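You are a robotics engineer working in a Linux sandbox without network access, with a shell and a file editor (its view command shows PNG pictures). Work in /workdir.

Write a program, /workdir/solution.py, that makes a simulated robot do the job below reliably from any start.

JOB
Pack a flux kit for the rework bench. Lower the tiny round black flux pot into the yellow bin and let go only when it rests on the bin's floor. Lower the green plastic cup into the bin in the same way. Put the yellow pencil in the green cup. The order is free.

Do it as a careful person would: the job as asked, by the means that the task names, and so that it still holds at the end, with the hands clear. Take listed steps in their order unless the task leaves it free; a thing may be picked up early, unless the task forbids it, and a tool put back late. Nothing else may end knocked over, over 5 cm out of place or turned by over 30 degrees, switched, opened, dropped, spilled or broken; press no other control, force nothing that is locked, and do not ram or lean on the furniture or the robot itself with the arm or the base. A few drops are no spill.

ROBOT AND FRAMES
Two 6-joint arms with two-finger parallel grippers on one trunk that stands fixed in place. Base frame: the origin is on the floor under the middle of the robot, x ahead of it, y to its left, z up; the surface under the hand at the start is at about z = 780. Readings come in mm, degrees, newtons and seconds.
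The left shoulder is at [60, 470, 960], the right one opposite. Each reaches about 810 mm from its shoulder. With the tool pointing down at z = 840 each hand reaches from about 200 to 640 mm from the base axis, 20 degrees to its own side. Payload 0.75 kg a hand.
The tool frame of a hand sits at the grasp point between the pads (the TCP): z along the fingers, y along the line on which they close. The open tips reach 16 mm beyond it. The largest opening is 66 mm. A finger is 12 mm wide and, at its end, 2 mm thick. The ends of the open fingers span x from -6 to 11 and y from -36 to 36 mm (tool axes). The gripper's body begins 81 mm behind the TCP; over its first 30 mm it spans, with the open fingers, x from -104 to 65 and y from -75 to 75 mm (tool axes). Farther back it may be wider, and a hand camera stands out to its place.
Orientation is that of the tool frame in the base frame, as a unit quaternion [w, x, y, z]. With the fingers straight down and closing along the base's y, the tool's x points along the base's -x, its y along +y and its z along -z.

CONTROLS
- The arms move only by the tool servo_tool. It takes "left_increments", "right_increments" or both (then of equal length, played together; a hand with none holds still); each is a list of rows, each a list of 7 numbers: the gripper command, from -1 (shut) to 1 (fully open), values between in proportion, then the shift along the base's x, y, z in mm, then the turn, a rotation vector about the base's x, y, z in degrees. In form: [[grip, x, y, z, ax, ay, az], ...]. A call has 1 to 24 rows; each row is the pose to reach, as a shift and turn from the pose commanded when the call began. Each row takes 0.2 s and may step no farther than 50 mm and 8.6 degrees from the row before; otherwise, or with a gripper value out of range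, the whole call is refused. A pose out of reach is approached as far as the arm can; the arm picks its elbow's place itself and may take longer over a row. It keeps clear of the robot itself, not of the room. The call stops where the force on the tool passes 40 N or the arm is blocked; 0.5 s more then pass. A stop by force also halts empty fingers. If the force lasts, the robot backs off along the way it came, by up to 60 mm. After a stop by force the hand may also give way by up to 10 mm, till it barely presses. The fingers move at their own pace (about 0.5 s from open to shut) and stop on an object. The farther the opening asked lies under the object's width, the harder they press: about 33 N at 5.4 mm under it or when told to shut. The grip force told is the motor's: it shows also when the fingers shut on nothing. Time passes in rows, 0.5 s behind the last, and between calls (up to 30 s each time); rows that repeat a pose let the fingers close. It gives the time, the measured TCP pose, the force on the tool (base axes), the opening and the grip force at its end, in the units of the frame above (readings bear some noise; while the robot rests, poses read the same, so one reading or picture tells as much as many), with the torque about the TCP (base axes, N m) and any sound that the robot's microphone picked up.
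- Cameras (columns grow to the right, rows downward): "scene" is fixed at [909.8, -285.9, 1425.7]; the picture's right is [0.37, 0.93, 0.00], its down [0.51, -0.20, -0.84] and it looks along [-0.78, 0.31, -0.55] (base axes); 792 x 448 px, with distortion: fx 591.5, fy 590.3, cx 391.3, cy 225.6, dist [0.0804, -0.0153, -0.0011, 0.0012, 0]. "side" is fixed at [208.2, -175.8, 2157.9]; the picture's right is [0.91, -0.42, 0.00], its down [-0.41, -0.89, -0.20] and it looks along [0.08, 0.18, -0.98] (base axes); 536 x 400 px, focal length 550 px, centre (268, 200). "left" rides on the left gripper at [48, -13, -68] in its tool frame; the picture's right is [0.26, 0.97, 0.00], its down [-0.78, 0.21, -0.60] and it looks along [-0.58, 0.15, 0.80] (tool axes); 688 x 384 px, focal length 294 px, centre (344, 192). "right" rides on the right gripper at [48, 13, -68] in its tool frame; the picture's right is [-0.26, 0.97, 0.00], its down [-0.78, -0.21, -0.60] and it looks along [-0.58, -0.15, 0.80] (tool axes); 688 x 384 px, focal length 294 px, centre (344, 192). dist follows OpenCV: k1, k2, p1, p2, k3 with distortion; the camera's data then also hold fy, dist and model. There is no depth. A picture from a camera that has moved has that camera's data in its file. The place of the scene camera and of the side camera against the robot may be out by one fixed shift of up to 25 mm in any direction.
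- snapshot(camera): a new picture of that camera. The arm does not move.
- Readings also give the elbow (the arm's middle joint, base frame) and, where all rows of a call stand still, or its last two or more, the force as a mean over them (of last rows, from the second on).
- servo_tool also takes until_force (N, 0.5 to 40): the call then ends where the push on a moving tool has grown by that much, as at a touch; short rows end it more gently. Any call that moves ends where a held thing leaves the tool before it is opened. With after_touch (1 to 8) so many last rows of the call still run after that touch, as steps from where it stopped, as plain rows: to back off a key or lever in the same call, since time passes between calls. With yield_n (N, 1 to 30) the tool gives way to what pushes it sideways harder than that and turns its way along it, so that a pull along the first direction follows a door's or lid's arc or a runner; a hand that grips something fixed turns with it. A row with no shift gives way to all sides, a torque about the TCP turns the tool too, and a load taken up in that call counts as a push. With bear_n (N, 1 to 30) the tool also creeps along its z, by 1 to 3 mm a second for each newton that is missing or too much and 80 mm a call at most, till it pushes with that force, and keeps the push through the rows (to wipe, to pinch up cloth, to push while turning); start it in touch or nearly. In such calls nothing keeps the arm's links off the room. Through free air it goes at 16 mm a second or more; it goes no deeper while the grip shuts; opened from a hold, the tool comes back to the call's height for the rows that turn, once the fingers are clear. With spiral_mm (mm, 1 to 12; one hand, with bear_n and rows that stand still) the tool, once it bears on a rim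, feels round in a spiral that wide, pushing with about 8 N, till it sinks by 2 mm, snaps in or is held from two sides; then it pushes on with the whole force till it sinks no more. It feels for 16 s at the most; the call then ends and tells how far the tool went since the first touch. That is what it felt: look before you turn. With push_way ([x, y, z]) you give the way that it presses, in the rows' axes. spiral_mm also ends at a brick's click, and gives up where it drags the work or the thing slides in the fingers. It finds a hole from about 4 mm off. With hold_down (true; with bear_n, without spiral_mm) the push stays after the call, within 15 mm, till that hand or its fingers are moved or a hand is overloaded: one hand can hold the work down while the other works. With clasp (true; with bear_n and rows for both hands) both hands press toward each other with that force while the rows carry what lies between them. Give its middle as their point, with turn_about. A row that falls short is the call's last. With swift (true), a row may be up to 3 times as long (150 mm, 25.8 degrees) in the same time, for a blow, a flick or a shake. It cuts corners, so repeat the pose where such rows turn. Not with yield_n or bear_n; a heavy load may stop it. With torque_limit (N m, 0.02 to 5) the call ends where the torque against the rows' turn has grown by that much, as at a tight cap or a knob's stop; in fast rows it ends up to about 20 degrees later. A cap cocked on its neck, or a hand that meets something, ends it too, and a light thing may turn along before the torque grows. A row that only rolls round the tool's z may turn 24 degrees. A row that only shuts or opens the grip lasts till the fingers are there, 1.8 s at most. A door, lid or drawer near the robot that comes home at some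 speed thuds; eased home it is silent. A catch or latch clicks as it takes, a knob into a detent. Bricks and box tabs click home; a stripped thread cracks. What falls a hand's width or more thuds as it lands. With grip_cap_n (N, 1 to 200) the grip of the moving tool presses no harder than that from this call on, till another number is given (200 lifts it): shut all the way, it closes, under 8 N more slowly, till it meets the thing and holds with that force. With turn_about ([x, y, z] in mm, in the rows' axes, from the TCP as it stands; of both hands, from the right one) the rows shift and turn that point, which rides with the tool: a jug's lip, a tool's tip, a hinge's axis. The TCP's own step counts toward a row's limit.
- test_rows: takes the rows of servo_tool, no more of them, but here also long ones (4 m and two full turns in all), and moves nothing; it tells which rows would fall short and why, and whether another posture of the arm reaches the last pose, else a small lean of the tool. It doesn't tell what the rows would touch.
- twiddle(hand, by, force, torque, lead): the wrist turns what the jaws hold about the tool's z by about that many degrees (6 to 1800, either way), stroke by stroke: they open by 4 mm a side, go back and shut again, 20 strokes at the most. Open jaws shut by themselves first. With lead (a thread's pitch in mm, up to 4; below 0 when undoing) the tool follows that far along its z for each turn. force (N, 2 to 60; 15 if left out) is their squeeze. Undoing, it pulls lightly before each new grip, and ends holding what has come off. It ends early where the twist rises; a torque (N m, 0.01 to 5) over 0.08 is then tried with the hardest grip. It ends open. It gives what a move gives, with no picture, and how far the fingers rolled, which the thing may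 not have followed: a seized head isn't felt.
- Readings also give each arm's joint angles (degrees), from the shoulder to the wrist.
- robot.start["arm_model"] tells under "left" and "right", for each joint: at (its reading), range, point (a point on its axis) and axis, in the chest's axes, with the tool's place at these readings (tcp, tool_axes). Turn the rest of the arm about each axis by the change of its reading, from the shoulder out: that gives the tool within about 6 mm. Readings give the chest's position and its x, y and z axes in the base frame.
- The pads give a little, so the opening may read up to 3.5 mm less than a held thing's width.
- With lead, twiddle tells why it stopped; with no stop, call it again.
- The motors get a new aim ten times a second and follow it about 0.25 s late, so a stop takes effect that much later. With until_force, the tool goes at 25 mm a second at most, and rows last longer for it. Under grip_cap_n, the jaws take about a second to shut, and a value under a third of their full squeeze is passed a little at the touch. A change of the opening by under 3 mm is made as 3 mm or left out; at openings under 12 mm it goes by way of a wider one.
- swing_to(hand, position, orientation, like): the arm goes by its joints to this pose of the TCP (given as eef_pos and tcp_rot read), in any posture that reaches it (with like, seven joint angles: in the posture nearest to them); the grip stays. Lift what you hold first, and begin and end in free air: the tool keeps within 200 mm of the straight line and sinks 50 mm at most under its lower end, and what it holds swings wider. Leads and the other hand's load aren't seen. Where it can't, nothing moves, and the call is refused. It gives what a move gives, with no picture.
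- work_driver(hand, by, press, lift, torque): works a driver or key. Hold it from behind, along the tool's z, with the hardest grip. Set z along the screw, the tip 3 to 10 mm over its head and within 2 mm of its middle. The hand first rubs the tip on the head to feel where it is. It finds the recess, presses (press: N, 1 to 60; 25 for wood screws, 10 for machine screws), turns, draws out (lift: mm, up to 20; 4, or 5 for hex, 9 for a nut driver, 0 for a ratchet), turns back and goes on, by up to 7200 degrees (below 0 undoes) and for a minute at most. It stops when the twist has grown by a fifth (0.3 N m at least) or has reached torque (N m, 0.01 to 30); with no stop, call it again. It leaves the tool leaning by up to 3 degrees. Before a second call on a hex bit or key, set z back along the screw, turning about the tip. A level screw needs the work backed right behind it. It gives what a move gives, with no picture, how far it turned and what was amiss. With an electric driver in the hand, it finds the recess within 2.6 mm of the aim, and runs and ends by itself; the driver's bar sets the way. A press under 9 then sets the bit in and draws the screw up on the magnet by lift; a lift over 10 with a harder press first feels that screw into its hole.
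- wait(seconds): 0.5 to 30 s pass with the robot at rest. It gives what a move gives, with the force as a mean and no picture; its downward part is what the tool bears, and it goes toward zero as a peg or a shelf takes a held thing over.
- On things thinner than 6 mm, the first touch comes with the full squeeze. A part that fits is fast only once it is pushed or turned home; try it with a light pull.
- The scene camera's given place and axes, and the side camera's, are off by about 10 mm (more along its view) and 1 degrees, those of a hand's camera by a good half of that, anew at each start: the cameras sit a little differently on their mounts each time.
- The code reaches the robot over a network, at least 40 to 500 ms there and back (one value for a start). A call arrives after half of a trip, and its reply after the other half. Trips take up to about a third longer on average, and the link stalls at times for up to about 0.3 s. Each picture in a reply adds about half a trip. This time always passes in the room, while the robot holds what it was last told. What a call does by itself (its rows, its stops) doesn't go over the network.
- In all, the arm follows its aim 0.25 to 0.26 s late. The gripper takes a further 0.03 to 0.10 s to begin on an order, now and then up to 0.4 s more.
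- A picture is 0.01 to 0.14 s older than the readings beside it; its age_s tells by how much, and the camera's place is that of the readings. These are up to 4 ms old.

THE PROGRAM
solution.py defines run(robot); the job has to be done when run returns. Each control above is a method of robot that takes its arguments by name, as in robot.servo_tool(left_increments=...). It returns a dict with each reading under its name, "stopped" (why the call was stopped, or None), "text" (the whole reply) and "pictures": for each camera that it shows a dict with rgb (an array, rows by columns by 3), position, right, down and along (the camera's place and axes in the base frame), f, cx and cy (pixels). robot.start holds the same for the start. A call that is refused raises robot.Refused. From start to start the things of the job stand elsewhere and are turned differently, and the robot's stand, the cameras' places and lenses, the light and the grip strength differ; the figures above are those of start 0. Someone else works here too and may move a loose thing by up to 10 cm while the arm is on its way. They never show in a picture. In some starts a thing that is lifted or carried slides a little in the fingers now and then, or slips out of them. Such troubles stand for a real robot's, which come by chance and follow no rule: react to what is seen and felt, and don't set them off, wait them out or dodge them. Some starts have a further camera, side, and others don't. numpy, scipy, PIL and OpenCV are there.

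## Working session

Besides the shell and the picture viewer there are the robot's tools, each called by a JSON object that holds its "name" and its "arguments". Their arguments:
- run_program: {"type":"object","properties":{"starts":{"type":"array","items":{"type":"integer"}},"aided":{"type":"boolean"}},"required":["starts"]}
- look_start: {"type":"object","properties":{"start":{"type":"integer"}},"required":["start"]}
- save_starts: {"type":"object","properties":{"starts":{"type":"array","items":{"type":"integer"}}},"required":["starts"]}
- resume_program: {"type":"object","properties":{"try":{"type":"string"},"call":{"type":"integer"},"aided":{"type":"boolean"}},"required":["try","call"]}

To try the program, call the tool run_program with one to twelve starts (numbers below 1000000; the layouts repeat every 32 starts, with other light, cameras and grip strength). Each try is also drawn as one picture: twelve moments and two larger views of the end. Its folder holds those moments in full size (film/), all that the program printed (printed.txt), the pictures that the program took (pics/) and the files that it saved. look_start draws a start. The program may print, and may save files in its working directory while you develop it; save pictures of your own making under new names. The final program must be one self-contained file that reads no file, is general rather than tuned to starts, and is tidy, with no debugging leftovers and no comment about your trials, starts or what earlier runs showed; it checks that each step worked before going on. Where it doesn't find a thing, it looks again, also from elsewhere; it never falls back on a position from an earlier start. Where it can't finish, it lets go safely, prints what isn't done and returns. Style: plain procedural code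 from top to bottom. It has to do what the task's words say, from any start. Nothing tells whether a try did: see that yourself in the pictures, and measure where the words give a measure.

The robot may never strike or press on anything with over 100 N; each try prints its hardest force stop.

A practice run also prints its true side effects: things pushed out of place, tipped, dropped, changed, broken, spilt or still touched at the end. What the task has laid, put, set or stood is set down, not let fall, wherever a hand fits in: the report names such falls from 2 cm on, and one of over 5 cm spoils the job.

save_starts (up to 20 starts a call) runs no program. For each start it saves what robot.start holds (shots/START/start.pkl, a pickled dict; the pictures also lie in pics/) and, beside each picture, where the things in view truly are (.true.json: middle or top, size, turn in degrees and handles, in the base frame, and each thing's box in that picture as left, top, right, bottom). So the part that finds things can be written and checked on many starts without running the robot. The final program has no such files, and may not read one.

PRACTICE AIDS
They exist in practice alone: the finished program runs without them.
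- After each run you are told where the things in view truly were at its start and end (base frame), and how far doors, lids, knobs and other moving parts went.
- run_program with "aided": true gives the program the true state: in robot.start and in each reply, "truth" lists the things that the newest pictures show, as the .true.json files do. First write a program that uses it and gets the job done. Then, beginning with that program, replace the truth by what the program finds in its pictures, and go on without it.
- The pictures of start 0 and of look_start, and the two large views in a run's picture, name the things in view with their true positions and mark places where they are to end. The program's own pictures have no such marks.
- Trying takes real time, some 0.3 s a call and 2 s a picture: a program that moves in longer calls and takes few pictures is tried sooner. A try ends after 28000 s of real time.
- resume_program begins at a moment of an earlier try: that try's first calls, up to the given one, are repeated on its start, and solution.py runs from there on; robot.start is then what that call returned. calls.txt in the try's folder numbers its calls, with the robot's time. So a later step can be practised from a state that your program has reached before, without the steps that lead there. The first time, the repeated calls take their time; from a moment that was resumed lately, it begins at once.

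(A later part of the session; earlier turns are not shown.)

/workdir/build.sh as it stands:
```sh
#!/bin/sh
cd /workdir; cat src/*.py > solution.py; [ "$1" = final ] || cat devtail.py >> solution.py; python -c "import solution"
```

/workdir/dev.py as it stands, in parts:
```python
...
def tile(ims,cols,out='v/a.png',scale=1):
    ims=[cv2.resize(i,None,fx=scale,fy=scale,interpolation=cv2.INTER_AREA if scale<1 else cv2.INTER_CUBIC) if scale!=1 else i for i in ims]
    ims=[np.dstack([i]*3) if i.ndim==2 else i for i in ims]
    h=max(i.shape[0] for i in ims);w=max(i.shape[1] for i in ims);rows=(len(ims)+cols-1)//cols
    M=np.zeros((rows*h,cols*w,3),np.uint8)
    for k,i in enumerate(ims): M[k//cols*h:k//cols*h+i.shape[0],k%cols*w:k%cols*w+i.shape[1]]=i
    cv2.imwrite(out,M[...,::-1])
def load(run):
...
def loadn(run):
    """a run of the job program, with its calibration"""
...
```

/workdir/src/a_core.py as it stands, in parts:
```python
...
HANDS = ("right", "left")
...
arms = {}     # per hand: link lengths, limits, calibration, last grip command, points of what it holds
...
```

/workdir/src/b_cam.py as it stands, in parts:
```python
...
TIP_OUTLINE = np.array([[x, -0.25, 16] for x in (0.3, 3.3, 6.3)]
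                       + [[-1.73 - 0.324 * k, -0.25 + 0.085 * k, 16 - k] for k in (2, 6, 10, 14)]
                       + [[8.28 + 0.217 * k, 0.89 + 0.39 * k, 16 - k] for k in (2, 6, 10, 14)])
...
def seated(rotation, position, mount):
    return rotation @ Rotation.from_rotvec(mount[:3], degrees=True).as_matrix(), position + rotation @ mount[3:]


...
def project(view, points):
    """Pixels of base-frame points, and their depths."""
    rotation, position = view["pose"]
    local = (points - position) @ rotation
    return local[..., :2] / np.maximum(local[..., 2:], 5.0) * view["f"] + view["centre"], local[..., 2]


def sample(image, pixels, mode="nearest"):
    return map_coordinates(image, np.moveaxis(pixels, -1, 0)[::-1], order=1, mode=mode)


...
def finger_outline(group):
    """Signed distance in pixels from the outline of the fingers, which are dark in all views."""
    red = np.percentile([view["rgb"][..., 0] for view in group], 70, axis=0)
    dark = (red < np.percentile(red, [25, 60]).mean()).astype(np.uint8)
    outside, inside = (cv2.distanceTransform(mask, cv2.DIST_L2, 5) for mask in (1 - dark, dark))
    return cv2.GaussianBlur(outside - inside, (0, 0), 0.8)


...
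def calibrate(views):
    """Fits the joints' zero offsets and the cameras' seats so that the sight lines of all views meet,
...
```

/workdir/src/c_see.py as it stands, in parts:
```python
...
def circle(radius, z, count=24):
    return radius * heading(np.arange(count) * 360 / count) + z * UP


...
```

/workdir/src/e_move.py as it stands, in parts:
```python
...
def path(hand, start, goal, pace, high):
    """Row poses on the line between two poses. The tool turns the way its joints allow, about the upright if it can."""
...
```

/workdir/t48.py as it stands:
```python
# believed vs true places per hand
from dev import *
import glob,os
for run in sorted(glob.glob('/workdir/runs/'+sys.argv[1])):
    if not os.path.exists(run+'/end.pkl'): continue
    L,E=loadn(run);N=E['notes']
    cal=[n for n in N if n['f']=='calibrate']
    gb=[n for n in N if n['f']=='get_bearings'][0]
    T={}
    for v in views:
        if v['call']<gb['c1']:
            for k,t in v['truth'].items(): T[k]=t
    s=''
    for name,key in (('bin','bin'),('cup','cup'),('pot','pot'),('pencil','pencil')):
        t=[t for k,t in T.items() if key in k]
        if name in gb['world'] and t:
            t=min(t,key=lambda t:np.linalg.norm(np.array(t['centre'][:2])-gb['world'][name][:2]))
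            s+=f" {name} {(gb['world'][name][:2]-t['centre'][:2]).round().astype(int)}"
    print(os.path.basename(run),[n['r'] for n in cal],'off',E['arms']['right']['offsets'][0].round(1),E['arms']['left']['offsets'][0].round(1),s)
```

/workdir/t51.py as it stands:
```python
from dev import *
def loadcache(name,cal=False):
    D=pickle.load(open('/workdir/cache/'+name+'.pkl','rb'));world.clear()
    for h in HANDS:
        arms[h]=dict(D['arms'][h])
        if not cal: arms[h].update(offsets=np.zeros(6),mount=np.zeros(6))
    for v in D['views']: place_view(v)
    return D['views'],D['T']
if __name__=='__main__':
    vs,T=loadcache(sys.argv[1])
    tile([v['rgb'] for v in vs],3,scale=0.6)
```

```bash
cat /tmp/bash_jobs.1000/d55dd3fc8fc2/stdout | cut -c1-150; cat /tmp/bash_jobs.1000/d55dd3fc8fc2/stderr | tail
```

```text
010_start0 383 24s dj1 [ 0.1 -0.1] dj 0.1 dm 0.1  bin [1 0] cup [ 3 -2] pot [1 2] pencil [3 3]
010_start10 522 28s dj1 [ 0.2 -0.4] dj 0.2 dm 0.2  bin [ 5 -3] cup [ 7 -3] pot [ 3 -2] pencil [11 -2]
010_start12 471 25s dj1 [ 0.  -0.2] dj 0.3 dm 0.2  bin [12  0] cup [13 -1] pot [13 -1] pencil [15 -1]
010_start5 451 24s dj1 [-0.   0.1] dj 0.2 dm 0.1  bin [-9 -9] cup [-4 -6] pot [-11  -9] pencil [ 2 -6]
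011_start1 424 18s dj1 [-0.1  0. ] dj 0.1 dm 0.1  bin [ 2 -3] cup [ 2 -3] pot [ 0 -4] pencil [ 5 -1]
011_start11 464 23s dj1 [-0.1  0.1] dj 0.4 dm 2.0  bin [-3  1] cup [-2  2] pot [-4  1] pencil [-5 -1]
011_start13 502 24s dj1 [-0. -0.] dj 0.1 dm 0.1  bin [6 5] cup [2 3] pot [9 1] pencil [5 5]
011_start14 333 23s dj1 [ 0.  -0.2] dj 0.1 dm 0.1  bin [4 4] cup [2 3] pot [8 6] pencil [1 0]
011_start15 400 26s dj1 [ 0. -0.] dj 0.2 dm 0.2  bin [ 2 -5] cup [ 5 -3] pot [ 2 -6] pencil [ 2 -6]
011_start2 461 28s dj1 [ 0.3 -0.4] dj 0.3 dm 0.1  bin [3 0] cup [3 0] pot [4 1] pencil [3 5]
011_start3 421 28s dj1 [ 0.3 -0.5] dj 0.1 dm 0.1  bin [4 4] cup [1 4] pot [9 3] pencil [-4 -2]
011_start4 239 23s dj1 [ 0. -0.] dj 0.2 dm 0.1  bin [ 1 -6] cup [ 1 -2] pot [-3 -5] pencil [2 2]
011_start6 492 25s dj1 [ 0.  -0.1] dj 0.7 dm 0.8  bin [2 4] cup [-1  3] pot [3 2] pencil [-1  0]
011_start7 438 24s dj1 [ 0.1 -0.1] dj 0.1 dm 0.2  bin [4 3] cup [1 2] pot [9 4] pencil [3 6]
011_start8 455 24s dj1 [ 0. -0.] dj 0.2 dm 0.0  bin [-3 -2] cup [-3 -1] pot [-3 -1] pencil [-6  0]
011_start9 470 24s dj1 [-0.  0.] dj 0.2 dm 0.1  bin [-4 -1] cup [-2 -2] pot [-4 -1] pencil [-1  1]
012_start16 467 27s dj1 [-0.1 -0.1] dj 0.3 dm 0.2  bin [5 5] cup [4 3] pot [6 2] pencil [ 5 -1]
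012_start17 475 25s dj1 [-0.1 -0. ] dj 0.2 dm 0.1  bin [-2 -2] cup [ 0 -5] pot [-2 -2] pencil [ 5 -5]
012_start18 365 26s dj1 [-0.1  0.3] dj 0.2 dm 0.4  bin [ 1 -1] cup [ 1 -1] pot [ 2 -1] pencil [4 4]
012_start19 524 26s dj1 [-0.  0.] dj 0.1 dm 0.1  bin [-1 -3] cup [ 0 -3] pot [ 0 -3] pencil [ 8 -2]
012_start32 411 26s dj1 [-0.   0.1] dj 0.1 dm 0.1  bin [1 0] cup [ 2 -1] pot [1 1] pencil [2 3]
012_start33 443 21s dj1 [ 0.1 -0. ] dj 0.2 dm 0.2  bin [ 2 -2] cup [ 3 -2] pot [ 3 -5] pencil [6 0]
012_start34 467 19s dj1 [-0.1  0.1] dj 0.2 dm 0.1  bin [3 1] cup [3 0] pot [4 1] pencil [3 3]
012_start35 455 24s dj1 [ 0. -0.] dj 0.2 dm 0.2  bin [4 4] cup [1 4] pot [10  3] pencil [-5 -1]
012_start36 268 19s dj1 [-0.1  0.4] dj 0.2 dm 0.2  bin [ 2 -5] cup [ 2 -1] pot [-1 -4] pencil [2 2]
012_start37 426 18s dj1 [-0.  0.] dj 0.2 dm 0.1  bin [-7 -8] cup [-3 -6] pot [ -9 -10] pencil [ 3 -7]
012_start38 491 20s dj1 [ 0.  -0.1] dj 0.3 dm 0.3  bin [2 3] cup [-1  3] pot [3 2] pencil [-3  0]
012_start39 487 20s dj1 [0. 0.] dj 0.1 dm 0.2  bin [3 2] cup [0 1] pot [8 3] pencil [2 6]
018_start17 487 27s dj1 [-0.  0.] dj 0.2 dm 0.1  bin [-2 -2] cup [ 1 -5] pot [-1 -2] pencil [ 5 -5]
018_start32 405 25s dj1 [ 0. -0.] dj 0.4 dm 3.4  bin [1 0] cup [ 2 -1] pot [1 1] pencil [2 3]
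018_start42 486 25s dj1 [-0. -0.] dj 0.2 dm 0.1  bin [ 5 -3] cup [ 6 -3] pot [ 3 -2] pencil [10 -1]
019_start49 507 25s dj1 [0. 0.] dj 0.1 dm 0.1  bin [-2 -2] cup [ 0 -4] pot [-2 -3] pencil [ 4 -4]
019_start64 466 21s dj1 [-0.1  0. ] dj 0.8 dm 2.7  bin [2 0] cup [ 2 -2] pot [2 2] pencil [2 4]
020_start40 469 27s dj1 [-0.  0.] dj 0.2 dm 1.6  bin [-4 -1] cup [-3 -1] pot [-3  0] pencil [-9  3]
020_start41 397 20s dj1 [-0.  -0.2] dj 0.3 dm 0.6  bin [-5  0] cup [-2 -2] pot [-4  0] pencil [-1  1]
020_start42 476 21s dj1 [-0.1  0.1] dj 0.4 dm 2.5  bin [ 6 -2] cup [ 7 -2] pot [ 4 -2] pencil [10 -1]
020_start43 523 25s dj1 [-0.1  0. ] dj 0.1 dm 0.1  bin [-3  1] cup [-2  1] pot [-5  2] pencil [-5 -1]
020_start44 422 28s dj1 [-0.2 -0. ] dj 0.5 dm 0.5  bin [11  0] cup [12 -1] pot [13 -2] pencil [15 -1]
020_start45 509 23s dj1 [-0.  -0.1] dj 0.5 dm 0.5  bin [6 6] cup [2 3] pot [9 2] pencil [5 5]
020_start46 523 23s dj1 [-0.1 -0.1] dj 0.1 dm 0.2  bin [3 3] cup [1 2] pot [7 5] pencil [ 1 -1]
020_start47 382 20s dj1 [0.  0.1] dj 0.2 dm 0.1  bin [ 2 -5] cup [ 5 -4] pot [ 1 -6] pencil [ 2 -6]
020_start48 427 29s dj1 [0.  0.2] dj 0.1 dm 0.1  bin [5 5] cup [4 3] pot [6 1] pencil [5 0]
020_start49 514 25s dj1 [-0.   0.1] dj 0.1 dm 0.1  bin [-3 -2] cup [ 0 -4] pot [-1 -2] pencil [ 5 -4]
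020_start50 335 23s dj1 [-0.1  0. ] dj 0.2 dm 0.4  bin [ 0 -2] cup [ 1 -2] pot [ 1 -2] pencil [5 3]
020_start51 543 22s dj1 [ 0.  -0.1] dj 0.5 dm 0.8  bin [ 0 -3] cup [ 0 -2] pot [ 2 -4] pencil [ 8 -2]
021_start64 464 23s dj1 [-3.5 -4.3] dj 0.2 dm 0.1  bin [1 0] cup [ 2 -2] pot [2 2] pencil [2 4]
021_start65 461 18s dj1 [-0. -0.] dj 0.1 dm 0.1  bin [ 1 -3] cup [ 1 -4] pot [ 2 -5] pencil [5 0]
021_start66 461 24s dj1 [-0.2  0.3] dj 0.6 dm 4.3  bin [ 2 -1] cup [3 0] pot [4 2] pencil [3 3]
021_start67 497 23s dj1 [-0. -0.] dj 0.1 dm 0.1  bin [4 3] cup [1 3] pot [8 3] pencil [-5 -2]
021_start68 200 27s dj1 [-0.  -0.1] dj 0.4 dm 0.6  bin [ 1 -6] cup [ 1 -1] pot [-2 -5] pencil [2 2]
021_start69 412 24s dj1 [-0.1  0.1] dj 0.2 dm 0.3  bin [-9 -9] cup [-5 -6] pot [-11 -10] pencil [ 2 -6]
021_start70 533 25s dj1 [-0.1  0.1] dj 0.3 dm 0.5  bin [2 4] cup [-1  2] pot [3 1] pencil [-2 -1]
021_start71 497 23s dj1 [-0.1  0. ] dj 0.6 dm 2.9  bin [3 2] cup [1 2] pot [8 4] pencil [3 6]
021_start72 479 24s dj1 [ 0.1 -0.1] dj 0.1 dm 0.1  bin [-3 -1] cup [-3 -1] pot [-2  0] pencil [-6  1]
021_start73 470 20s dj1 [ 0.1 -0.1] dj 0.6 dm 2.2  bin [-3  0] cup [-1 -1] pot [-3  0] pencil [-1  1]
021_start74 508 22s dj1 [0. 0.] dj 0.2 dm 0.0  bin [ 5 -4] cup [ 7 -3] pot [ 4 -3] pencil [11 -1]
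021_start82 431 20s dj1 [-0.   0.1] dj 0.1 dm 0.1  bin [1 0] cup [ 1 -1] pot [3 0] pencil [6 6]
```

```bash
cd /workdir && cat > t55.py <<'EOF'
from t51 import *
def tiprms(vs,h):
    g=[v for v in vs if v['hand']==h];o=finger_outline(g);view=g[0]
    tips = np.vstack([(TIP_OUTLINE + [0, view["gap"] / 2, 0]) * [1, side, 1] for side in (-1, 1)])
    seat = dict(view, pose=seated(*view["told"], arms[h]['mount']))
    r=sample(o, project(seat, view["read"][1] + tips @ view["read"][0].T)[0])
    return np.median(abs(r)).round(2),abs(r).max().round(1)
for name in sys.argv[1:]:
    vs,T=loadcache(name,True);print(name,'old',*[(arms[h]['mount'].round(1),*map(float,tiprms(vs,h))) for h in HANDS])
    vs,T=loadcache(name);calibrate(vs);print(name,'new',*[(arms[h]['mount'].round(1),*map(float,tiprms(vs,h))) for h in HANDS],flush=True)
EOF
export OMP_NUM_THREADS=1 OPENBLAS_NUM_THREADS=1; (python t55.py 021_start66 012_start34 018_start32 012_start32 019_start64 > a.txt 2>&1 &  python t55.py 021_start71 012_start39 020_start42 021_start73 011_start11 > b.txt 2>&1; wait); cat a.txt b.txt | sed 's/array//g'
```

```text
021_start66 old (([-0.5,  0.3, -0.4,  0.5,  4.8, -0.2]), 0.6800000071525574, 9.800000190734863) (([ 0. , -0.3,  0.2, -1.3,  2.9, -2.1]), 0.1899999976158142, 0.6000000238418579)
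021_start66 new (([-0.6, -0.2, -0.1,  2.5,  3. ,  4.1]), 0.33000001311302185, 0.800000011920929) (([ 0. , -0.3,  0.2, -1.3,  2.8, -2.1]), 0.1899999976158142, 0.6000000238418579)
012_start34 old (([-0. ,  0.1, -0.1, -2.3, -6.5,  5.4]), 0.15000000596046448, 0.699999988079071) (([ 1. ,  0.5,  0.1, -0.5,  8.4, -3.4]), 0.1599999964237213, 0.699999988079071)
012_start34 new (([ 0. ,  0.1, -0.2, -2.4, -6.4,  5.3]), 0.1899999976158142, 0.800000011920929) (([ 1. ,  0.6,  0.1, -0.6,  8.5, -3.4]), 0.10999999940395355, 0.8999999761581421)
018_start32 old (([-0.1, -0.4,  0.1,  3.2, -0.6, -7.6]), 0.1599999964237213, 0.699999988079071) (([-0.2,  0.5,  0.1,  2.3, -0.9, -7.7]), 0.5400000214576721, 6.599999904632568)
018_start32 new (([-0.2, -0.4,  0.1,  3.2, -0.7, -7.6]), 0.1599999964237213, 0.800000011920929) (([  0.2,   0.4,   0.5,   3.6,   0.9, -11.1]), 0.3400000035762787, 1.2999999523162842)
012_start32 old (([-0.2, -0.4,  0.1,  3. , -1. , -7.5]), 0.1899999976158142, 0.800000011920929) (([  0. ,   0.4,   0.4,   3.8,   0.6, -11.2]), 0.3700000047683716, 1.2999999523162842)
012_start32 new (([-0.2, -0.4,  0.1,  3.1, -1.1, -7.6]), 0.18000000715255737, 0.800000011920929) (([  0.1,   0.4,   0.5,   3.8,   0.7, -11.2]), 0.36000001430511475, 1.2999999523162842)
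019_start64 old (([ 0.6,  0.1,  0.1,  2.4, -1.3, -4.5]), 0.10000000149011612, 0.6000000238418579) (([ 0. , -0.8,  0.2,  0.4,  1.9,  1.1]), 3.5399999618530273, 5.199999809265137)
019_start64 new (([ 0.5,  0. ,  0.1,  2.5, -1.4, -4.5]), 0.10000000149011612, 0.699999988079071) (([-0.1,  0. , -0.3, -2.3,  1.2,  1.3]), 0.18000000715255737, 0.4000000059604645)
021_start71 old (([-0.2, -0.7,  0.7, -1.6,  0. ,  8.6]), 0.2199999988079071, 0.800000011920929) (([-0.3,  0. ,  0.4, -1.1, -0.5, -8.2]), 3.4200000762939453, 7.800000190734863)
021_start71 new (([-0.3, -0.6,  0.7, -1.7, -0.1,  8.6]), 0.20999999344348907, 0.800000011920929) (([ -0. ,   0.5,  -0.1,  -2.4,   2.4, -10.3]), 0.15000000596046448, 0.5)
012_start39 old (([ 0.5, -0.2, -0.5,  8.7,  1.2,  6.4]), 0.14000000059604645, 0.4000000059604645) (([ -0.2,   0.3,   0. ,   0.7,  -0.8, -10.1]), 0.3100000023841858, 1.2000000476837158)
012_start39 new (([ 0.4, -0.2, -0.5,  8.6,  1.1,  6.4]), 0.11999999731779099, 0.4000000059604645) (([ -0.2,   0.4,  -0.1,   0.4,  -0.8, -10.1]), 0.2800000011920929, 1.0)
020_start42 old (([-0.1, -0.2, -0. , -2. , -0.7,  0. ]), 6.619999885559082, 10.600000381469727) (([ 0.5,  0.2,  0.1, -3.9,  0.7, -4.9]), 0.15000000596046448, 0.800000011920929)
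020_start42 new (([ 0.1, -0.1,  0.3, -4.4,  0.8,  0.9]), 0.15000000596046448, 0.8999999761581421) (([ 0.5,  0.2,  0.2, -3.8,  0.7, -4.9]), 0.1899999976158142, 0.699999988079071)
021_start73 old (([-0.1, -0.2,  0.4,  3.6, -2. , -2.7]), 0.15000000596046448, 0.699999988079071) (([-0.7,  0.6, -0.3, -0.3, -0. ,  1.5]), 0.4000000059604645, 5.199999809265137)
021_start73 new (([-0.2, -0.3,  0.4,  3.8, -2.2, -2.6]), 0.15000000596046448, 0.6000000238418579) (([-0.6,  0. ,  0.1,  1.4,  0.9, -0.7]), 0.1899999976158142, 0.699999988079071)
011_start11 old (([-0.1, -0.2,  0.3,  1.9,  2.7,  6.5]), 0.1899999976158142, 0.699999988079071) (([-0.5,  0.2,  0.7,  2.2,  5.4,  4.8]), 0.5, 6.0)
011_start11 new (([-0. , -0.2,  0.3,  1.9,  2.7,  6.5]), 0.14000000059604645, 0.699999988079071) (([-0.4, -0.1,  1. ,  3.4,  5. ,  6.8]), 0.23999999463558197, 0.800000011920929)
```

```bash
cd /workdir && ./build.sh && cp -r src bak/src_022 && python -c "import ast;ast.parse(open('solution.py').read())"
```

```text
(no output)
```

{"name": "run_program", "arguments": {"starts": [75,76,77,78,79,80,81,83,96,97,98,100], "aided": true}}

```text
start 75: the program ran to its end; ended at 496 s after 336 calls; force stops 0; side effects: none; picture: runs/022_start75/film.png
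truly, at the start (base frame, mm): flux pot middle [244.0, -286.0, 789.0], turned 100.0 degrees; parts bin middle [331.0, -31.0, 843.0], turned -83.0 degrees; plastic cup middle [351.0, 143.0, 833.0], turned 64.0 degrees; pencil middle [453.0, 235.0, 784.0], turned 42.0 degrees; glue box middle [320.0, -418.0, 789.0], turned -90.0 degrees; build list middle [560.0, -7.0, 780.0], its own corners [[518.0, 105.0, 780.0], [489.0, -103.0, 780.0], [603.0, -119.0, 780.0], [632.0, 89.0, 780.0]], 100% lying open
truly, at the end (base frame, mm): flux pot middle [338.0, -58.0, 793.0], turned -153.0 degrees; parts bin middle [331.0, -31.0, 843.0], turned -83.0 degrees; plastic cup middle [282.0, -46.0, 837.0], turned 59.0 degrees; pencil middle [281.0, -45.0, 824.0], turned 34.0 degrees; glue box middle [320.0, -418.0, 789.0], turned -90.0 degrees; circuit board middle [535.0, -455.0, 790.0], turned -55.0 degrees; open watch head middle [535.0, -455.0, 789.0], turned -90.0 degrees; case back middle [530.0, -520.0, 785.0], turned -90.0 degrees; circuit board middle [540.0, -400.0, 790.0], turned -90.0 degrees; open watch head middle [540.0, -400.0, 789.0], turned -90.0 degrees; smudged case back middle [530.0, -568.0, 785.0], turned -90.0 degrees
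truly, parts that move: test jig test button slides from 0 (shut) to 2 (open) mm: -0 at the start, -0 to -0 on the way, -0 at the end; test jig erase button slides from 0 (shut) to 2 (open) mm: -0 at the start, -0 to -0 on the way, -0 at the end; top gift box lid turns from 0 (shut) to 150 (open) degrees: -0 at the start, -0 to -0 on the way, -0 at the end; test jig power switch slides from 0 (shut) to 12 (open) mm: 0 at the start, 0 to 0 on the way, 0 at the end; middle gift box lid turns from 0 (shut) to 150 (open) degrees: -0 at the start, -0 to -0 on the way, -0 at the end; bottom gift box lid turns from 0 (shut) to 150 (open) degrees: -0 at the start, -0 to -0 on the way, -0 at the end; test jig flash button slides from 0 (shut) to 2 (open) mm: -0 at the start, -0 to -0 on the way, -0 at the end; test jig clamp turns from 0 (shut) to 100 (open) degrees: -0 at the start, -0 to -0 on the way, -0 at the end
The flux kit is packed.

start 76: the program ran to its end; ended at 548 s after 334 calls; force stops 0; side effects: none; picture: runs/022_start76/film.png
truly, at the start (base frame, mm): flux pot middle [320.0, -328.0, 789.0], turned -160.0 degrees; parts bin middle [365.0, -145.0, 843.0], turned 90.0 degrees; plastic cup middle [444.0, 151.0, 833.0], turned 106.0 degrees; pencil middle [386.0, 266.0, 784.0], turned -168.0 degrees; glue box middle [370.0, -418.0, 789.0], turned -90.0 degrees
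truly, at the end (base frame, mm): flux pot middle [382.0, -173.0, 793.0], turned -34.0 degrees; parts bin middle [365.0, -145.0, 843.0], turned 90.0 degrees; plastic cup middle [318.0, -159.0, 837.0], turned -98.0 degrees; pencil middle [308.0, -151.0, 830.0], turned 128.0 degrees; glue box middle [370.0, -418.0, 789.0], turned -90.0 degrees
truly, parts that move: top gift box lid turns from 0 (shut) to 150 (open) degrees: -0 at the start, -0 to -0 on the way, -0 at the end; test jig power switch slides from 0 (shut) to 12 (open) mm: 0 at the start, 0 to 0 on the way, 0 at the end; middle gift box lid turns from 0 (shut) to 150 (open) degrees: -0 at the start, -0 to -0 on the way, -0 at the end; bottom gift box lid turns from 0 (shut) to 150 (open) degrees: -0 at the start, -0 to -0 on the way, -0 at the end; test jig test button slides from 0 (shut) to 2 (open) mm: -0 at the start, -0 to -0 on the way, -0 at the end; test jig erase button slides from 0 (shut) to 2 (open) mm: -0 at the start, -0 to -0 on the way, -0 at the end; test jig flash button slides from 0 (shut) to 2 (open) mm: -0 at the start, -0 to -0 on the way, -0 at the end; test jig clamp turns from 0 (shut) to 100 (open) degrees: -0 at the start, -0 to -0 on the way, -0 at the end
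The flux kit is packed.

start 77: the program ran to its end; ended at 362 s after 268 calls; force stops 0; side effects: none; picture: runs/022_start77/film.png
truly, at the start (base frame, mm): flux pot middle [307.0, -377.0, 789.0], turned 42.0 degrees; parts bin middle [396.0, -128.0, 843.0], turned 37.0 degrees; plastic cup middle [312.0, 181.0, 833.0], turned 136.0 degrees; pencil middle [385.0, 290.0, 784.0], turned -163.0 degrees
truly, at the end (base frame, mm): flux pot middle [434.0, -118.0, 793.0], turned -60.0 degrees; parts bin middle [396.0, -128.0, 843.0], turned 37.0 degrees; plastic cup middle [376.0, -86.0, 837.0], turned -163.0 degrees; pencil middle [376.0, -92.0, 824.0], turned 4.0 degrees; glue box middle [370.0, -418.0, 789.0], turned -90.0 degrees; test jig power switch middle [595.0, 391.0, 827.0], slid to 0.0 (shut 0.0, open 12.0)
truly, parts that move: top gift box lid turns from 0 (shut) to 150 (open) degrees: -0 at the start, -0 to -0 on the way, -0 at the end; test jig power switch slides from 0 (shut) to 12 (open) mm: 0 at the start, 0 to 0 on the way, 0 at the end; middle gift box lid turns from 0 (shut) to 150 (open) degrees: -0 at the start, -0 to -0 on the way, -0 at the end; bottom gift box lid turns from 0 (shut) to 150 (open) degrees: -0 at the start, -0 to -0 on the way, -0 at the end; test jig test button slides from 0 (shut) to 2 (open) mm: -0 at the start, -0 to -0 on the way, -0 at the end; test jig flash button slides from 0 (shut) to 2 (open) mm: -0 at the start, -0 to -0 on the way, -0 at the end; test jig erase button slides from 0 (shut) to 2 (open) mm: -0 at the start, -0 to -0 on the way, -0 at the end; test jig clamp turns from 0 (shut) to 100 (open) degrees: -0 at the start, -0 to -0 on the way, -0 at the end
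The flux kit is packed.

start 78: the program ran to its end; ended at 367 s after 273 calls; force stops 0; side effects: none; picture: runs/022_start78/film.png
truly, at the start (base frame, mm): flux pot middle [458.0, -173.0, 789.0], turned 33.0 degrees; parts bin middle [366.0, -17.0, 843.0], turned -93.0 degrees; plastic cup middle [392.0, 157.0, 833.0], turned -68.0 degrees; pencil middle [420.0, 385.0, 784.0], turned 99.0 degrees; test jig power switch middle [595.0, 391.0, 827.0], slid to 0.0 (shut 0.0, open 12.0); test jig erase button middle [634.0, 341.0, 821.0], slid to -0.0 (shut 0.0, open 2.0); test jig test button middle [634.0, 385.0, 821.0], slid to -0.0 (shut 0.0, open 2.0); test jig flash button middle [634.0, 429.0, 821.0], slid to -0.0 (shut 0.0, open 2.0); test jig middle [665.0, 385.0, 809.0], turned -90.0 degrees; test jig clamp middle [717.0, 415.0, 837.0], turned to -0.0 degrees (shut 0.0, open 100.0)
truly, at the end (base frame, mm): flux pot middle [371.0, 14.0, 793.0], turned 24.0 degrees; parts bin middle [365.0, -18.0, 843.0], turned -93.0 degrees; plastic cup middle [313.0, -25.0, 837.0], turned -73.0 degrees; pencil middle [313.0, -23.0, 824.0], turned -157.0 degrees; glue box middle [370.0, -418.0, 789.0], turned -90.0 degrees
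truly, parts that move: test jig power switch slides from 0 (shut) to 12 (open) mm: 0 at the start, 0 to 0 on the way, 0 at the end; test jig erase button slides from 0 (shut) to 2 (open) mm: -0 at the start, -0 to -0 on the way, -0 at the end; test jig test button slides from 0 (shut) to 2 (open) mm: -0 at the start, -0 to -0 on the way, -0 at the end; test jig flash button slides from 0 (shut) to 2 (open) mm: -0 at the start, -0 to -0 on the way, -0 at the end; test jig clamp turns from 0 (shut) to 100 (open) degrees: -0 at the start, -0 to -0 on the way, -0 at the end; top gift box lid turns from 0 (shut) to 150 (open) degrees: -0 at the start, -0 to -0 on the way, -0 at the end; middle gift box lid turns from 0 (shut) to 150 (open) degrees: -0 at the start, -0 to -0 on the way, -0 at the end; bottom gift box lid turns from 0 (shut) to 150 (open) degrees: -0 at the start, -0 to -0 on the way, -0 at the end
The flux kit is packed.

start 79: the program ran to its end; ended at 472 s after 334 calls; force stops 0; side effects: none; picture: runs/022_start79/film.png
truly, at the start (base frame, mm): flux pot middle [454.0, -287.0, 789.0], turned 96.0 degrees; parts bin middle [383.0, -145.0, 843.0], turned -95.0 degrees; plastic cup middle [346.0, 133.0, 833.0], turned 130.0 degrees; pencil middle [482.0, 117.0, 784.0], turned -2.0 degrees; glue box middle [370.0, -418.0, 789.0], turned -90.0 degrees
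truly, at the end (base frame, mm): flux pot middle [382.0, -188.0, 793.0], turned -106.0 degrees; parts bin middle [383.0, -145.0, 843.0], turned -95.0 degrees; plastic cup middle [406.0, -135.0, 837.0], turned 66.0 degrees; pencil middle [405.0, -136.0, 824.0], turned -28.0 degrees; glue box middle [370.0, -418.0, 789.0], turned -90.0 degrees; test jig power switch middle [595.0, 391.0, 827.0], slid to 0.0 (shut 0.0, open 12.0)
truly, parts that move: test jig power switch slides from 0 (shut) to 12 (open) mm: 0 at the start, 0 to 0 on the way, 0 at the end; top gift box lid turns from 0 (shut) to 150 (open) degrees: -0 at the start, -0 to -0 on the way, -0 at the end; middle gift box lid turns from 0 (shut) to 150 (open) degrees: -0 at the start, -0 to -0 on the way, -0 at the end; bottom gift box lid turns from 0 (shut) to 150 (open) degrees: -0 at the start, -0 to -0 on the way, -0 at the end; test jig test button slides from 0 (shut) to 2 (open) mm: -0 at the start, -0 to -0 on the way, -0 at the end; test jig erase button slides from 0 (shut) to 2 (open) mm: -0 at the start, -0 to -0 on the way, -0 at the end; test jig clamp turns from 0 (shut) to 100 (open) degrees: -0 at the start, -0 to -0 on the way, -0 at the end; test jig flash button slides from 0 (shut) to 2 (open) mm: -0 at the start, -0 to -0 on the way, -0 at the end
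The flux kit is packed.

start 80: the program ran to its end; ended at 453 s after 265 calls; force stops 0; side effects: none; picture: runs/022_start80/film.png
truly, at the start (base frame, mm): flux pot middle [312.0, -285.0, 789.0], turned 177.0 degrees; parts bin middle [414.0, 4.0, 843.0], turned -2.0 degrees; plastic cup middle [311.0, 192.0, 833.0], turned -64.0 degrees; pencil middle [399.0, 229.0, 784.0], turned 121.0 degrees; test jig power switch middle [595.0, 441.0, 827.0], slid to 0.0 (shut 0.0, open 12.0); test jig erase button middle [634.0, 391.0, 821.0], slid to -0.0 (shut 0.0, open 2.0); glue box middle [370.0, -368.0, 789.0], turned -90.0 degrees; test jig test button middle [634.0, 435.0, 821.0], slid to -0.0 (shut 0.0, open 2.0)
truly, at the end (base frame, mm): flux pot middle [459.0, -11.0, 793.0], turned 31.0 degrees; parts bin middle [414.0, 4.0, 843.0], turned -2.0 degrees; plastic cup middle [403.0, -39.0, 837.0], turned -141.0 degrees; pencil middle [413.0, -45.0, 830.0], turned -42.0 degrees; glue box middle [370.0, -368.0, 789.0], turned -90.0 degrees
truly, parts that move: test jig power switch slides from 0 (shut) to 12 (open) mm: 0 at the start, 0 to 0 on the way, 0 at the end; test jig erase button slides from 0 (shut) to 2 (open) mm: -0 at the start, -0 to -0 on the way, -0 at the end; test jig test button slides from 0 (shut) to 2 (open) mm: -0 at the start, -0 to -0 on the way, -0 at the end; top gift box lid turns from 0 (shut) to 150 (open) degrees: -0 at the start, -0 to -0 on the way, -0 at the end; middle gift box lid turns from 0 (shut) to 150 (open) degrees: -0 at the start, -0 to -0 on the way, -0 at the end; bottom gift box lid turns from 0 (shut) to 150 (open) degrees: -0 at the start, -0 to -0 on the way, -0 at the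 end; test jig flash button slides from 0 (shut) to 2 (open) mm: -0 at the start, -0 to -0 on the way, -0 at the end; test jig clamp turns from 0 (shut) to 100 (open) degrees: -0 at the start, -0 to -0 on the way, -0 at the end
The flux kit is packed.

start 81: the program ran to its end; ended at 500 s after 330 calls; force stops 0; side effects: none; picture: runs/022_start81/film.png
truly, at the start (base frame, mm): flux pot middle [457.0, -254.0, 789.0], turned 146.0 degrees; parts bin middle [329.0, -33.0, 843.0], turned -51.0 degrees; plastic cup middle [391.0, 160.0, 833.0], turned -60.0 degrees; pencil middle [263.0, 311.0, 784.0], turned 149.0 degrees; build list middle [560.0, 43.0, 780.0], its own corners [[518.0, 155.0, 780.0], [489.0, -53.0, 780.0], [603.0, -69.0, 780.0], [632.0, 139.0, 780.0]], 100% lying open; glue box middle [320.0, -368.0, 789.0], turned -90.0 degrees
truly, at the end (base frame, mm): flux pot middle [335.0, -70.0, 793.0], turned 170.0 degrees; parts bin middle [329.0, -33.0, 843.0], turned -51.0 degrees; plastic cup middle [367.0, -2.0, 837.0], turned 50.0 degrees; pencil middle [365.0, -3.0, 824.0], turned -33.0 degrees; glue box middle [320.0, -368.0, 789.0], turned -90.0 degrees; test jig power switch middle [545.0, 441.0, 827.0], slid to 0.0 (shut 0.0, open 12.0); case back middle [530.0, -470.0, 785.0], turned -90.0 degrees; smudged case back middle [530.0, -518.0, 785.0], turned -90.0 degrees; circuit board middle [535.0, -405.0, 790.0], turned -55.0 degrees; open watch head middle [535.0, -405.0, 789.0], turned -90.0 degrees; test jig test button middle [584.0, 435.0, 821.0], slid to -0.0 (shut 0.0, open 2.0); circuit board middle [540.0, -350.0, 790.0], turned -90.0 degrees; test jig erase button middle [584.0, 391.0,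 821.0], slid to -0.0 (shut 0.0, open 2.0); open watch head middle [540.0, -350.0, 789.0], turned -90.0 degrees
truly, parts that move: test jig power switch slides from 0 (shut) to 12 (open) mm: 0 at the start, 0 to 0 on the way, 0 at the end; test jig test button slides from 0 (shut) to 2 (open) mm: -0 at the start, -0 to -0 on the way, -0 at the end; test jig erase button slides from 0 (shut) to 2 (open) mm: -0 at the start, -0 to -0 on the way, -0 at the end; top gift box lid turns from 0 (shut) to 150 (open) degrees: -0 at the start, -0 to -0 on the way, -0 at the end; middle gift box lid turns from 0 (shut) to 150 (open) degrees: -0 at the start, -0 to -0 on the way, -0 at the end; bottom gift box lid turns from 0 (shut) to 150 (open) degrees: -0 at the start, -0 to -0 on the way, -0 at the end; test jig flash button slides from 0 (shut) to 2 (open) mm: -0 at the start, -0 to -0 on the way, -0 at the end; test jig clamp turns from 0 (shut) to 100 (open) degrees: -0 at the start, -0 to -0 on the way, -0 at the end
The flux kit is packed.

start 83: the program ran to its end; ended at 420 s after 293 calls; force stops 0; side effects: none; picture: runs/022_start83/film.png
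truly, at the start (base frame, mm): flux pot middle [418.0, -333.0, 789.0], turned 103.0 degrees; parts bin middle [332.0, -119.0, 843.0], turned 174.0 degrees; plastic cup middle [396.0, 87.0, 833.0], turned -2.0 degrees; pencil middle [397.0, 297.0, 784.0], turned -171.0 degrees; glue box middle [370.0, -418.0, 789.0], turned -90.0 degrees
truly, at the end (base frame, mm): flux pot middle [367.0, -125.0, 793.0], turned -152.0 degrees; parts bin middle [332.0, -119.0, 843.0], turned 174.0 degrees; plastic cup middle [321.0, -163.0, 837.0], turned -109.0 degrees; pencil middle [323.0, -159.0, 824.0], turned -48.0 degrees; glue box middle [370.0, -418.0, 789.0], turned -90.0 degrees; test jig power switch middle [595.0, 391.0, 827.0], slid to 0.0 (shut 0.0, open 12.0)
truly, parts that move: test jig power switch slides from 0 (shut) to 12 (open) mm: 0 at the start, 0 to 0 on the way, 0 at the end; top gift box lid turns from 0 (shut) to 150 (open) degrees: -0 at the start, -0 to -0 on the way, -0 at the end; middle gift box lid turns from 0 (shut) to 150 (open) degrees: -0 at the start, -0 to -0 on the way, -0 at the end; bottom gift box lid turns from 0 (shut) to 150 (open) degrees: -0 at the start, -0 to -0 on the way, -0 at the end; test jig test button slides from 0 (shut) to 2 (open) mm: -0 at the start, -0 to -0 on the way, -0 at the end; test jig erase button slides from 0 (shut) to 2 (open) mm: -0 at the start, -0 to -0 on the way, -0 at the end; test jig flash button slides from 0 (shut) to 2 (open) mm: -0 at the start, -0 to -0 on the way, -0 at the end; test jig clamp turns from 0 (shut) to 100 (open) degrees: -0 at the start, -0 to -0 on the way, -0 at the end
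The flux kit is packed.

start 96: the program ran to its end; ended at 452 s after 331 calls; force stops 0; side effects: none; picture: runs/022_start96/film.png
truly, at the start (base frame, mm): flux pot middle [332.0, -262.0, 789.0], turned -106.0 degrees; parts bin middle [364.0, -55.0, 843.0], turned 160.0 degrees; plastic cup middle [385.0, 213.0, 833.0], turned 149.0 degrees; pencil middle [253.0, 332.0, 784.0], turned -85.0 degrees; build list middle [560.0, 43.0, 780.0], its own corners [[518.0, 155.0, 780.0], [489.0, -53.0, 780.0], [603.0, -69.0, 780.0], [632.0, 139.0, 780.0]], 100% lying open; glue box middle [320.0, -368.0, 789.0], turned -90.0 degrees; test jig erase button middle [584.0, 391.0, 821.0], slid to -0.0 (shut 0.0, open 2.0); test jig power switch middle [545.0, 441.0, 827.0], slid to 0.0 (shut 0.0, open 12.0)
truly, at the end (base frame, mm): flux pot middle [392.0, -74.0, 793.0], turned 109.0 degrees; parts bin middle [364.0, -55.0, 843.0], turned 160.0 degrees; plastic cup middle [349.0, -43.0, 837.0], turned -169.0 degrees; pencil middle [349.0, -42.0, 824.0], turned -93.0 degrees; glue box middle [320.0, -368.0, 789.0], turned -90.0 degrees; case back middle [530.0, -470.0, 785.0], turned -90.0 degrees; test jig power switch middle [545.0, 441.0, 827.0], slid to 0.0 (shut 0.0, open 12.0); smudged case back middle [530.0, -518.0, 785.0], turned -90.0 degrees; circuit board middle [535.0, -405.0, 790.0], turned -55.0 degrees; open watch head middle [535.0, -405.0, 789.0], turned -90.0 degrees; circuit board middle [540.0, -350.0, 790.0], turned -90.0 degrees; open watch head middle [540.0, -350.0, 789.0], turned -90.0 degrees
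truly, parts that move: test jig erase button slides from 0 (shut) to 2 (open) mm: -0 at the start, -0 to -0 on the way, -0 at the end; test jig power switch slides from 0 (shut) to 12 (open) mm: 0 at the start, 0 to 0 on the way, 0 at the end; test jig test button slides from 0 (shut) to 2 (open) mm: -0 at the start, -0 to -0 on the way, -0 at the end; top gift box lid turns from 0 (shut) to 150 (open) degrees: -0 at the start, -0 to -0 on the way, -0 at the end; middle gift box lid turns from 0 (shut) to 150 (open) degrees: -0 at the start, -0 to -0 on the way, -0 at the end; bottom gift box lid turns from 0 (shut) to 150 (open) degrees: -0 at the start, -0 to -0 on the way, -0 at the end; test jig flash button slides from 0 (shut) to 2 (open) mm: -0 at the start, -0 to -0 on the way, -0 at the end; test jig clamp turns from 0 (shut) to 100 (open) degrees: -0 at the start, -0 to -0 on the way, -0 at the end
The flux kit is packed.

start 97: the program ran to its end; ended at 362 s after 256 calls; force stops 0; side effects: none; picture: runs/022_start97/film.png
truly, at the start (base frame, mm): flux pot middle [505.0, -410.0, 789.0], turned 106.0 degrees; parts bin middle [372.0, -121.0, 843.0], turned -140.0 degrees; plastic cup middle [389.0, 97.0, 833.0], turned 180.0 degrees; pencil middle [355.0, 288.0, 784.0], turned -123.0 degrees
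truly, at the end (base frame, mm): flux pot middle [401.0, -103.0, 793.0], turned 175.0 degrees; parts bin middle [372.0, -121.0, 843.0], turned -140.0 degrees; plastic cup middle [397.0, -160.0, 837.0], turned 89.0 degrees; pencil middle [398.0, -159.0, 824.0], turned -90.0 degrees; glue box middle [370.0, -418.0, 789.0], turned -90.0 degrees; test jig power switch middle [595.0, 391.0, 827.0], slid to 0.0 (shut 0.0, open 12.0)
truly, parts that move: top gift box lid turns from 0 (shut) to 150 (open) degrees: -0 at the start, -0 to -0 on the way, -0 at the end; test jig power switch slides from 0 (shut) to 12 (open) mm: 0 at the start, 0 to 0 on the way, 0 at the end; middle gift box lid turns from 0 (shut) to 150 (open) degrees: -0 at the start, -0 to -0 on the way, -0 at the end; bottom gift box lid turns from 0 (shut) to 150 (open) degrees: -0 at the start, -0 to -0 on the way, -0 at the end; test jig test button slides from 0 (shut) to 2 (open) mm: -0 at the start, -0 to -0 on the way, -0 at the end; test jig erase button slides from 0 (shut) to 2 (open) mm: -0 at the start, -0 to -0 on the way, -0 at the end; test jig flash button slides from 0 (shut) to 2 (open) mm: -0 at the start, -0 to -0 on the way, -0 at the end; test jig clamp turns from 0 (shut) to 100 (open) degrees: -0 at the start, -0 to -0 on the way, -0 at the end
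The flux kit is packed.

start 98: the program ran to its end; ended at 435 s after 270 calls; force stops 0; side effects: none; picture: runs/022_start98/film.png
truly, at the start (base frame, mm): flux pot middle [331.0, -246.0, 789.0], turned 135.0 degrees; parts bin middle [366.0, -83.0, 843.0], turned 107.0 degrees; plastic cup middle [406.0, 77.0, 833.0], turned -1.0 degrees; pencil middle [378.0, 248.0, 784.0], turned -94.0 degrees
truly, at the end (base frame, mm): flux pot middle [372.0, -119.0, 793.0], turned -88.0 degrees; parts bin middle [366.0, -83.0, 843.0], turned 107.0 degrees; plastic cup middle [418.0, -77.0, 837.0], turned -2.0 degrees; pencil middle [417.0, -78.0, 824.0], turned 102.0 degrees; glue box middle [370.0, -418.0, 789.0], turned -90.0 degrees
truly, parts that move: test jig power switch slides from 0 (shut) to 12 (open) mm: 0 at the start, 0 to 0 on the way, 0 at the end; top gift box lid turns from 0 (shut) to 150 (open) degrees: -0 at the start, -0 to -0 on the way, -0 at the end; bottom gift box lid turns from 0 (shut) to 150 (open) degrees: -0 at the start, -0 to -0 on the way, -0 at the end; test jig test button slides from 0 (shut) to 2 (open) mm: -0 at the start, -0 to -0 on the way, -0 at the end; test jig erase button slides from 0 (shut) to 2 (open) mm: -0 at the start, -0 to -0 on the way, -0 at the end; test jig flash button slides from 0 (shut) to 2 (open) mm: -0 at the start, -0 to -0 on the way, -0 at the end; test jig clamp turns from 0 (shut) to 100 (open) degrees: -0 at the start, -0 to -0 on the way, -0 at the end; charger power switch slides from 0 (shut) to 12 (open) mm: 0 at the start, 0 to 0 on the way, 0 at the end
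The flux kit is packed.

start 100: the program ran to its end; ended at 861 s after 509 calls; force stops 0; side effects: none; picture: runs/022_start100/film.png
truly, at the start (base frame, mm): flux pot middle [361.0, -214.0, 789.0], turned 133.0 degrees; parts bin middle [447.0, -23.0, 843.0], turned -88.0 degrees; plastic cup middle [404.0, 150.0, 833.0], turned -63.0 degrees; pencil middle [369.0, 305.0, 784.0], turned -54.0 degrees; glue box middle [420.0, -368.0, 789.0], turned -90.0 degrees
truly, at the end (base frame, mm): flux pot middle [433.0, 24.0, 793.0], turned 85.0 degrees; parts bin middle [447.0, -23.0, 843.0], turned -88.0 degrees; plastic cup middle [474.0, -25.0, 837.0], turned 19.0 degrees; pencil middle [475.0, -21.0, 826.0], turned 34.0 degrees; glue box middle [420.0, -368.0, 789.0], turned -90.0 degrees
truly, parts that move: top gift box lid turns from 0 (shut) to 150 (open) degrees: -0 at the start, -0 to -0 on the way, -0 at the end; middle gift box lid turns from 0 (shut) to 150 (open) degrees: -0 at the start, -0 to -0 on the way, -0 at the end; test jig erase button slides from 0 (shut) to 2 (open) mm: -0 at the start, -0 to -0 on the way, -0 at the end; test jig test button slides from 0 (shut) to 2 (open) mm: -0 at the start, -0 to -0 on the way, -0 at the end; test jig flash button slides from 0 (shut) to 2 (open) mm: -0 at the start, -0 to -0 on the way, -0 at the end; test jig clamp turns from 0 (shut) to 100 (open) degrees: -0 at the start, -0 to -0 on the way, -0 at the end; test jig power switch slides from 0 (shut) to 12 (open) mm: 0 at the start, 0 to 0 on the way, 0 at the end; second part of the holed strap turns from -40 (shut) to 40 (open) degrees: 0.4 at the start, 0.4 to 0.4 on the way, 0.4 at the end
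The flux kit is packed.
```

```bash
cd /workdir; python ev.py '022_*' | cut -c1-200; python t48.py '022_*'
```

```text
022_start100
  0 calib 230
  159 pack_pencil/take/rise: pencil in hand [-15.  -4.  37.]->[ 3. -4. 51.] tilt 2->46 gap 5.6
  160 FAIL put_in_cup ['left'] 
  172 pack_pencil/put_in_cup/approach/lower: cup [403, 150, 833]->[399, 148, 833] yaw -63->-63 tilt 0->0
  173 pack_pencil/put_in_cup/approach/lower: cup [399, 148, 833]->[397, 146, 833] yaw -63->-62 tilt 0->0
  176 FAIL fit_edges ['cup', 'view36'] 
  192 pack_pencil/put_in_cup/approach/lower: cup [395, 146, 833]->[391, 144, 833] yaw -62->-62 tilt 0->0
  193 pack_pencil/put_in_cup/approach/lower: cup [391, 144, 833]->[388, 142, 833] yaw -62->-62 tilt 0->0
  196 FAIL fit_edges ['cup', 'view41'] 
  212 pack_pencil/put_in_cup/approach/lower: cup [387, 142, 833]->[382, 139, 833] yaw -61->-60 tilt 0->0
  216 FAIL fit_edges ['cup', 'view46'] 
  234 pack_pencil/put_in_cup/approach/lower: cup [379, 138, 833]->[380, 141, 833] yaw -59->-60 tilt 0->0
  235 pack_pencil/put_in_cup/approach/lower: cup [380, 141, 833]->[383, 145, 833] yaw -60->-61 tilt 0->0
  256 pack_pencil/give_up/set_down/lower: pencil in hand [ 2. -3. 53.]->[-5. -4. 50.] tilt 43->36 gap 5.7
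  257 pack_pencil/give_up/set_down/lower: pencil in hand [-5. -4. 50.]->[-11.  -4.  47.] tilt 36->31 gap 5.7
  258 pack_pencil/give_up/set_down/lower: pencil in hand [-11.  -4.  47.]->[-15.  -4.  44.] tilt 31->30 gap 5.7
  271 FAIL is_packed ['pencil'] 
  274 FAIL pencil_in_cup ['view56'] 
  279 FAIL pencil_in_cup ['view57'] 
  283 FAIL pencil_in_cup ['view58'] 
  304 pack_pencil/take/approach/check_bin/look: pencil [368, 300, 784]->[426, 341, 784] yaw -53->-60 tilt 60->60
  309 FAIL fit_edges ['pencil', 'view64'] 
  311 FAIL is_packed ['pencil'] 
  314 FAIL pencil_in_cup ['view65'] 
  319 FAIL pencil_in_cup ['view66'] 
  323 FAIL pencil_in_cup ['view67'] 
  360 pack_pencil/take/rise STOP stopped in row 9 (left hand): the held thing left the tool; the commanded pose is now the measured one
  360 ['heard: thud']
  360 pack_pencil/take/rise: pencil [427, 341, 784]->[390, 427, 784] yaw -60->-70 tilt 58->180
  420 pack_pencil/put_in_cup/let_go/set_gap: pencil [378, 137, 844]->[383, 127, 827] yaw -121->-69 tilt 107->107
  457 cup SHIFTED
022_start75
  281 pack_cup/take/set_gap: cup in hand [ 13. -25.  47.]->[ 10. -28.  46.] tilt 0->3 gap 3.1
022_start76
  85 pack_pot/take/set_gap: pot [320, -328, 789]->[318, -330, 789] yaw -160->-159 tilt 0->0
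022_start77
022_start78
022_start79
  0 calib 384
  187 pack_pencil/move_pencil/set_down/let_go/rise: pencil [479, 121, 784]->[476, 123, 784] yaw -78->-78 tilt 0->0
  227 pack_pencil/take/rise: pencil in hand [-10.  -3.  35.]->[ 4. -3. 44.] tilt 1->40 gap 5.5
022_start80
  117 pack_pot/set_down/let_go/rise: pot [460, -8, 793]->[459, -11, 793] yaw 30->31 tilt 0->0
022_start81
  180 pack_pencil/move_pencil/set_down/let_go/rise: pencil [295, 306, 784]->[291, 310, 784] yaw -140->-140 tilt 0->60
022_start83
022_start96
  84 pack_pot/take/set_gap: pot [332, -262, 789]->[329, -264, 789] yaw -106->-106 tilt 0->2
022_start97
  153 pack_pencil/take/rise: pencil in hand [-15.  -5.  42.]->[ 5. -4. 51.] tilt 0->40 gap 5.9
  165 pack_pencil/put_in_cup/approach/lower: cup [389, 97, 833]->[392, 97, 833] yaw 180->-178 tilt 0->0
022_start98
022_start100 [np.int64(230)] off 0.7 1.5  bin [ 1 -5] cup [ 2 -1] pot [-1 -4] pencil [2 3]
022_start75 [np.int64(525)] off -0.6 1.0  bin [-3  1] cup [-2  1] pot [-5  1] pencil [-5 -1]
022_start76 [np.int64(514)] off -0.3 0.4  bin [11  0] cup [12 -1] pot [14 -3] pencil [15 -1]
022_start77 [np.int64(506)] off 0.0 -0.6  bin [7 6] cup [2 4] pot [9 3] pencil [6 6]
022_start78 [np.int64(417)] off -1.2 -1.0  bin [2 5] cup [1 3] pot [7 5] pencil [ 0 -1]
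022_start79 [np.int64(384)] off -0.3 1.5  bin [ 1 -5] cup [ 4 -4] pot [ 0 -7] pencil [ 1 -6]
022_start80 [np.int64(491)] off -0.1 0.4  bin [6 5] cup [4 4] pot [7 2] pencil [6 0]
022_start81 [np.int64(525)] off -1.5 -0.6  bin [-2 -2] cup [ 0 -4] pot [-1 -2] pencil [ 4 -4]
022_start83 [np.int64(498)] off 0.3 -0.5  bin [-1 -3] cup [ 0 -3] pot [ 1 -4] pencil [ 5 -3]
022_start96 [np.int64(433)] off -1.7 -0.4  bin [1 0] cup [ 2 -1] pot [1 2] pencil [2 3]
022_start97 [np.int64(486)] off -0.1 -0.1  bin [ 1 -2] cup [ 2 -3] pot [ 2 -5] pencil [5 0]
022_start98 [np.int64(522)] off -0.5 -0.5  bin [4 1] cup [3 0] pot [5 2] pencil [3 4]
```

```bash
cd /workdir && cat > t56.py <<'EOF'
# cache views with a held pencil
from dev import *
import os
out=[]
for run in sorted(glob.glob('/workdir/runs/0[12]*_*')):
    if not os.path.exists(run+'/end.pkl') or not os.path.exists('cache/'+os.path.basename(run)+'.pkl') and '022' not in run: continue
    L,E=loadn(run);N=E['notes']
    for n in N:
        if n['f']=='put_in_cup':
            h=n['a'][0]
            tk=[m for m in N if m['f']=='take' and m.get('c1',1e9)<=n['c0']][-1]
            lg=[m['c0'] for m in N if m['f']=='let_go' and m['c0']>n['c0']]
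            for v in views:
                if n['c0']<=v['call']<min(n['c1'],lg[0] if lg else 1e9) and v['hand']==h and 3<v['gap']<9.5:
                    w={k:v[k] for k in ('hand','rgb','f','centre','told','joints','read','gap','truth','pose','tool','free','call')}
                    w.update(run=os.path.basename(run),load=tk['load']);out.append(w)
pickle.dump(out,open('heldp.pkl','wb'));print(len(out))
EOF
python t56.py; cat > t57.py <<'EOF'
from dev import *
V=pickle.load(open('heldp.pkl','rb'));ims=[]
for v in V:
    if any(s in v['run'] for s in sys.argv[1:]):
        im=v['rgb'].copy();R,p=v['tool']
        px=project(v,p+v['load']@R.T)[0]
        for q in px: cv2.circle(im,tuple(np.round(q).astype(int)),1,(255,0,0),-1)
        im=im[40:330,230:480].copy();cv2.putText(im,v['run'][:3]+v['run'][9:]+' '+str(v['call']),(2,12),0,0.45,(255,255,255));ims.append(im)
tile(ims[:20],5)
EOF
python t57.py 022_start100 022_start79 022_start97 021_start64 022_start75
```

```text
117
```

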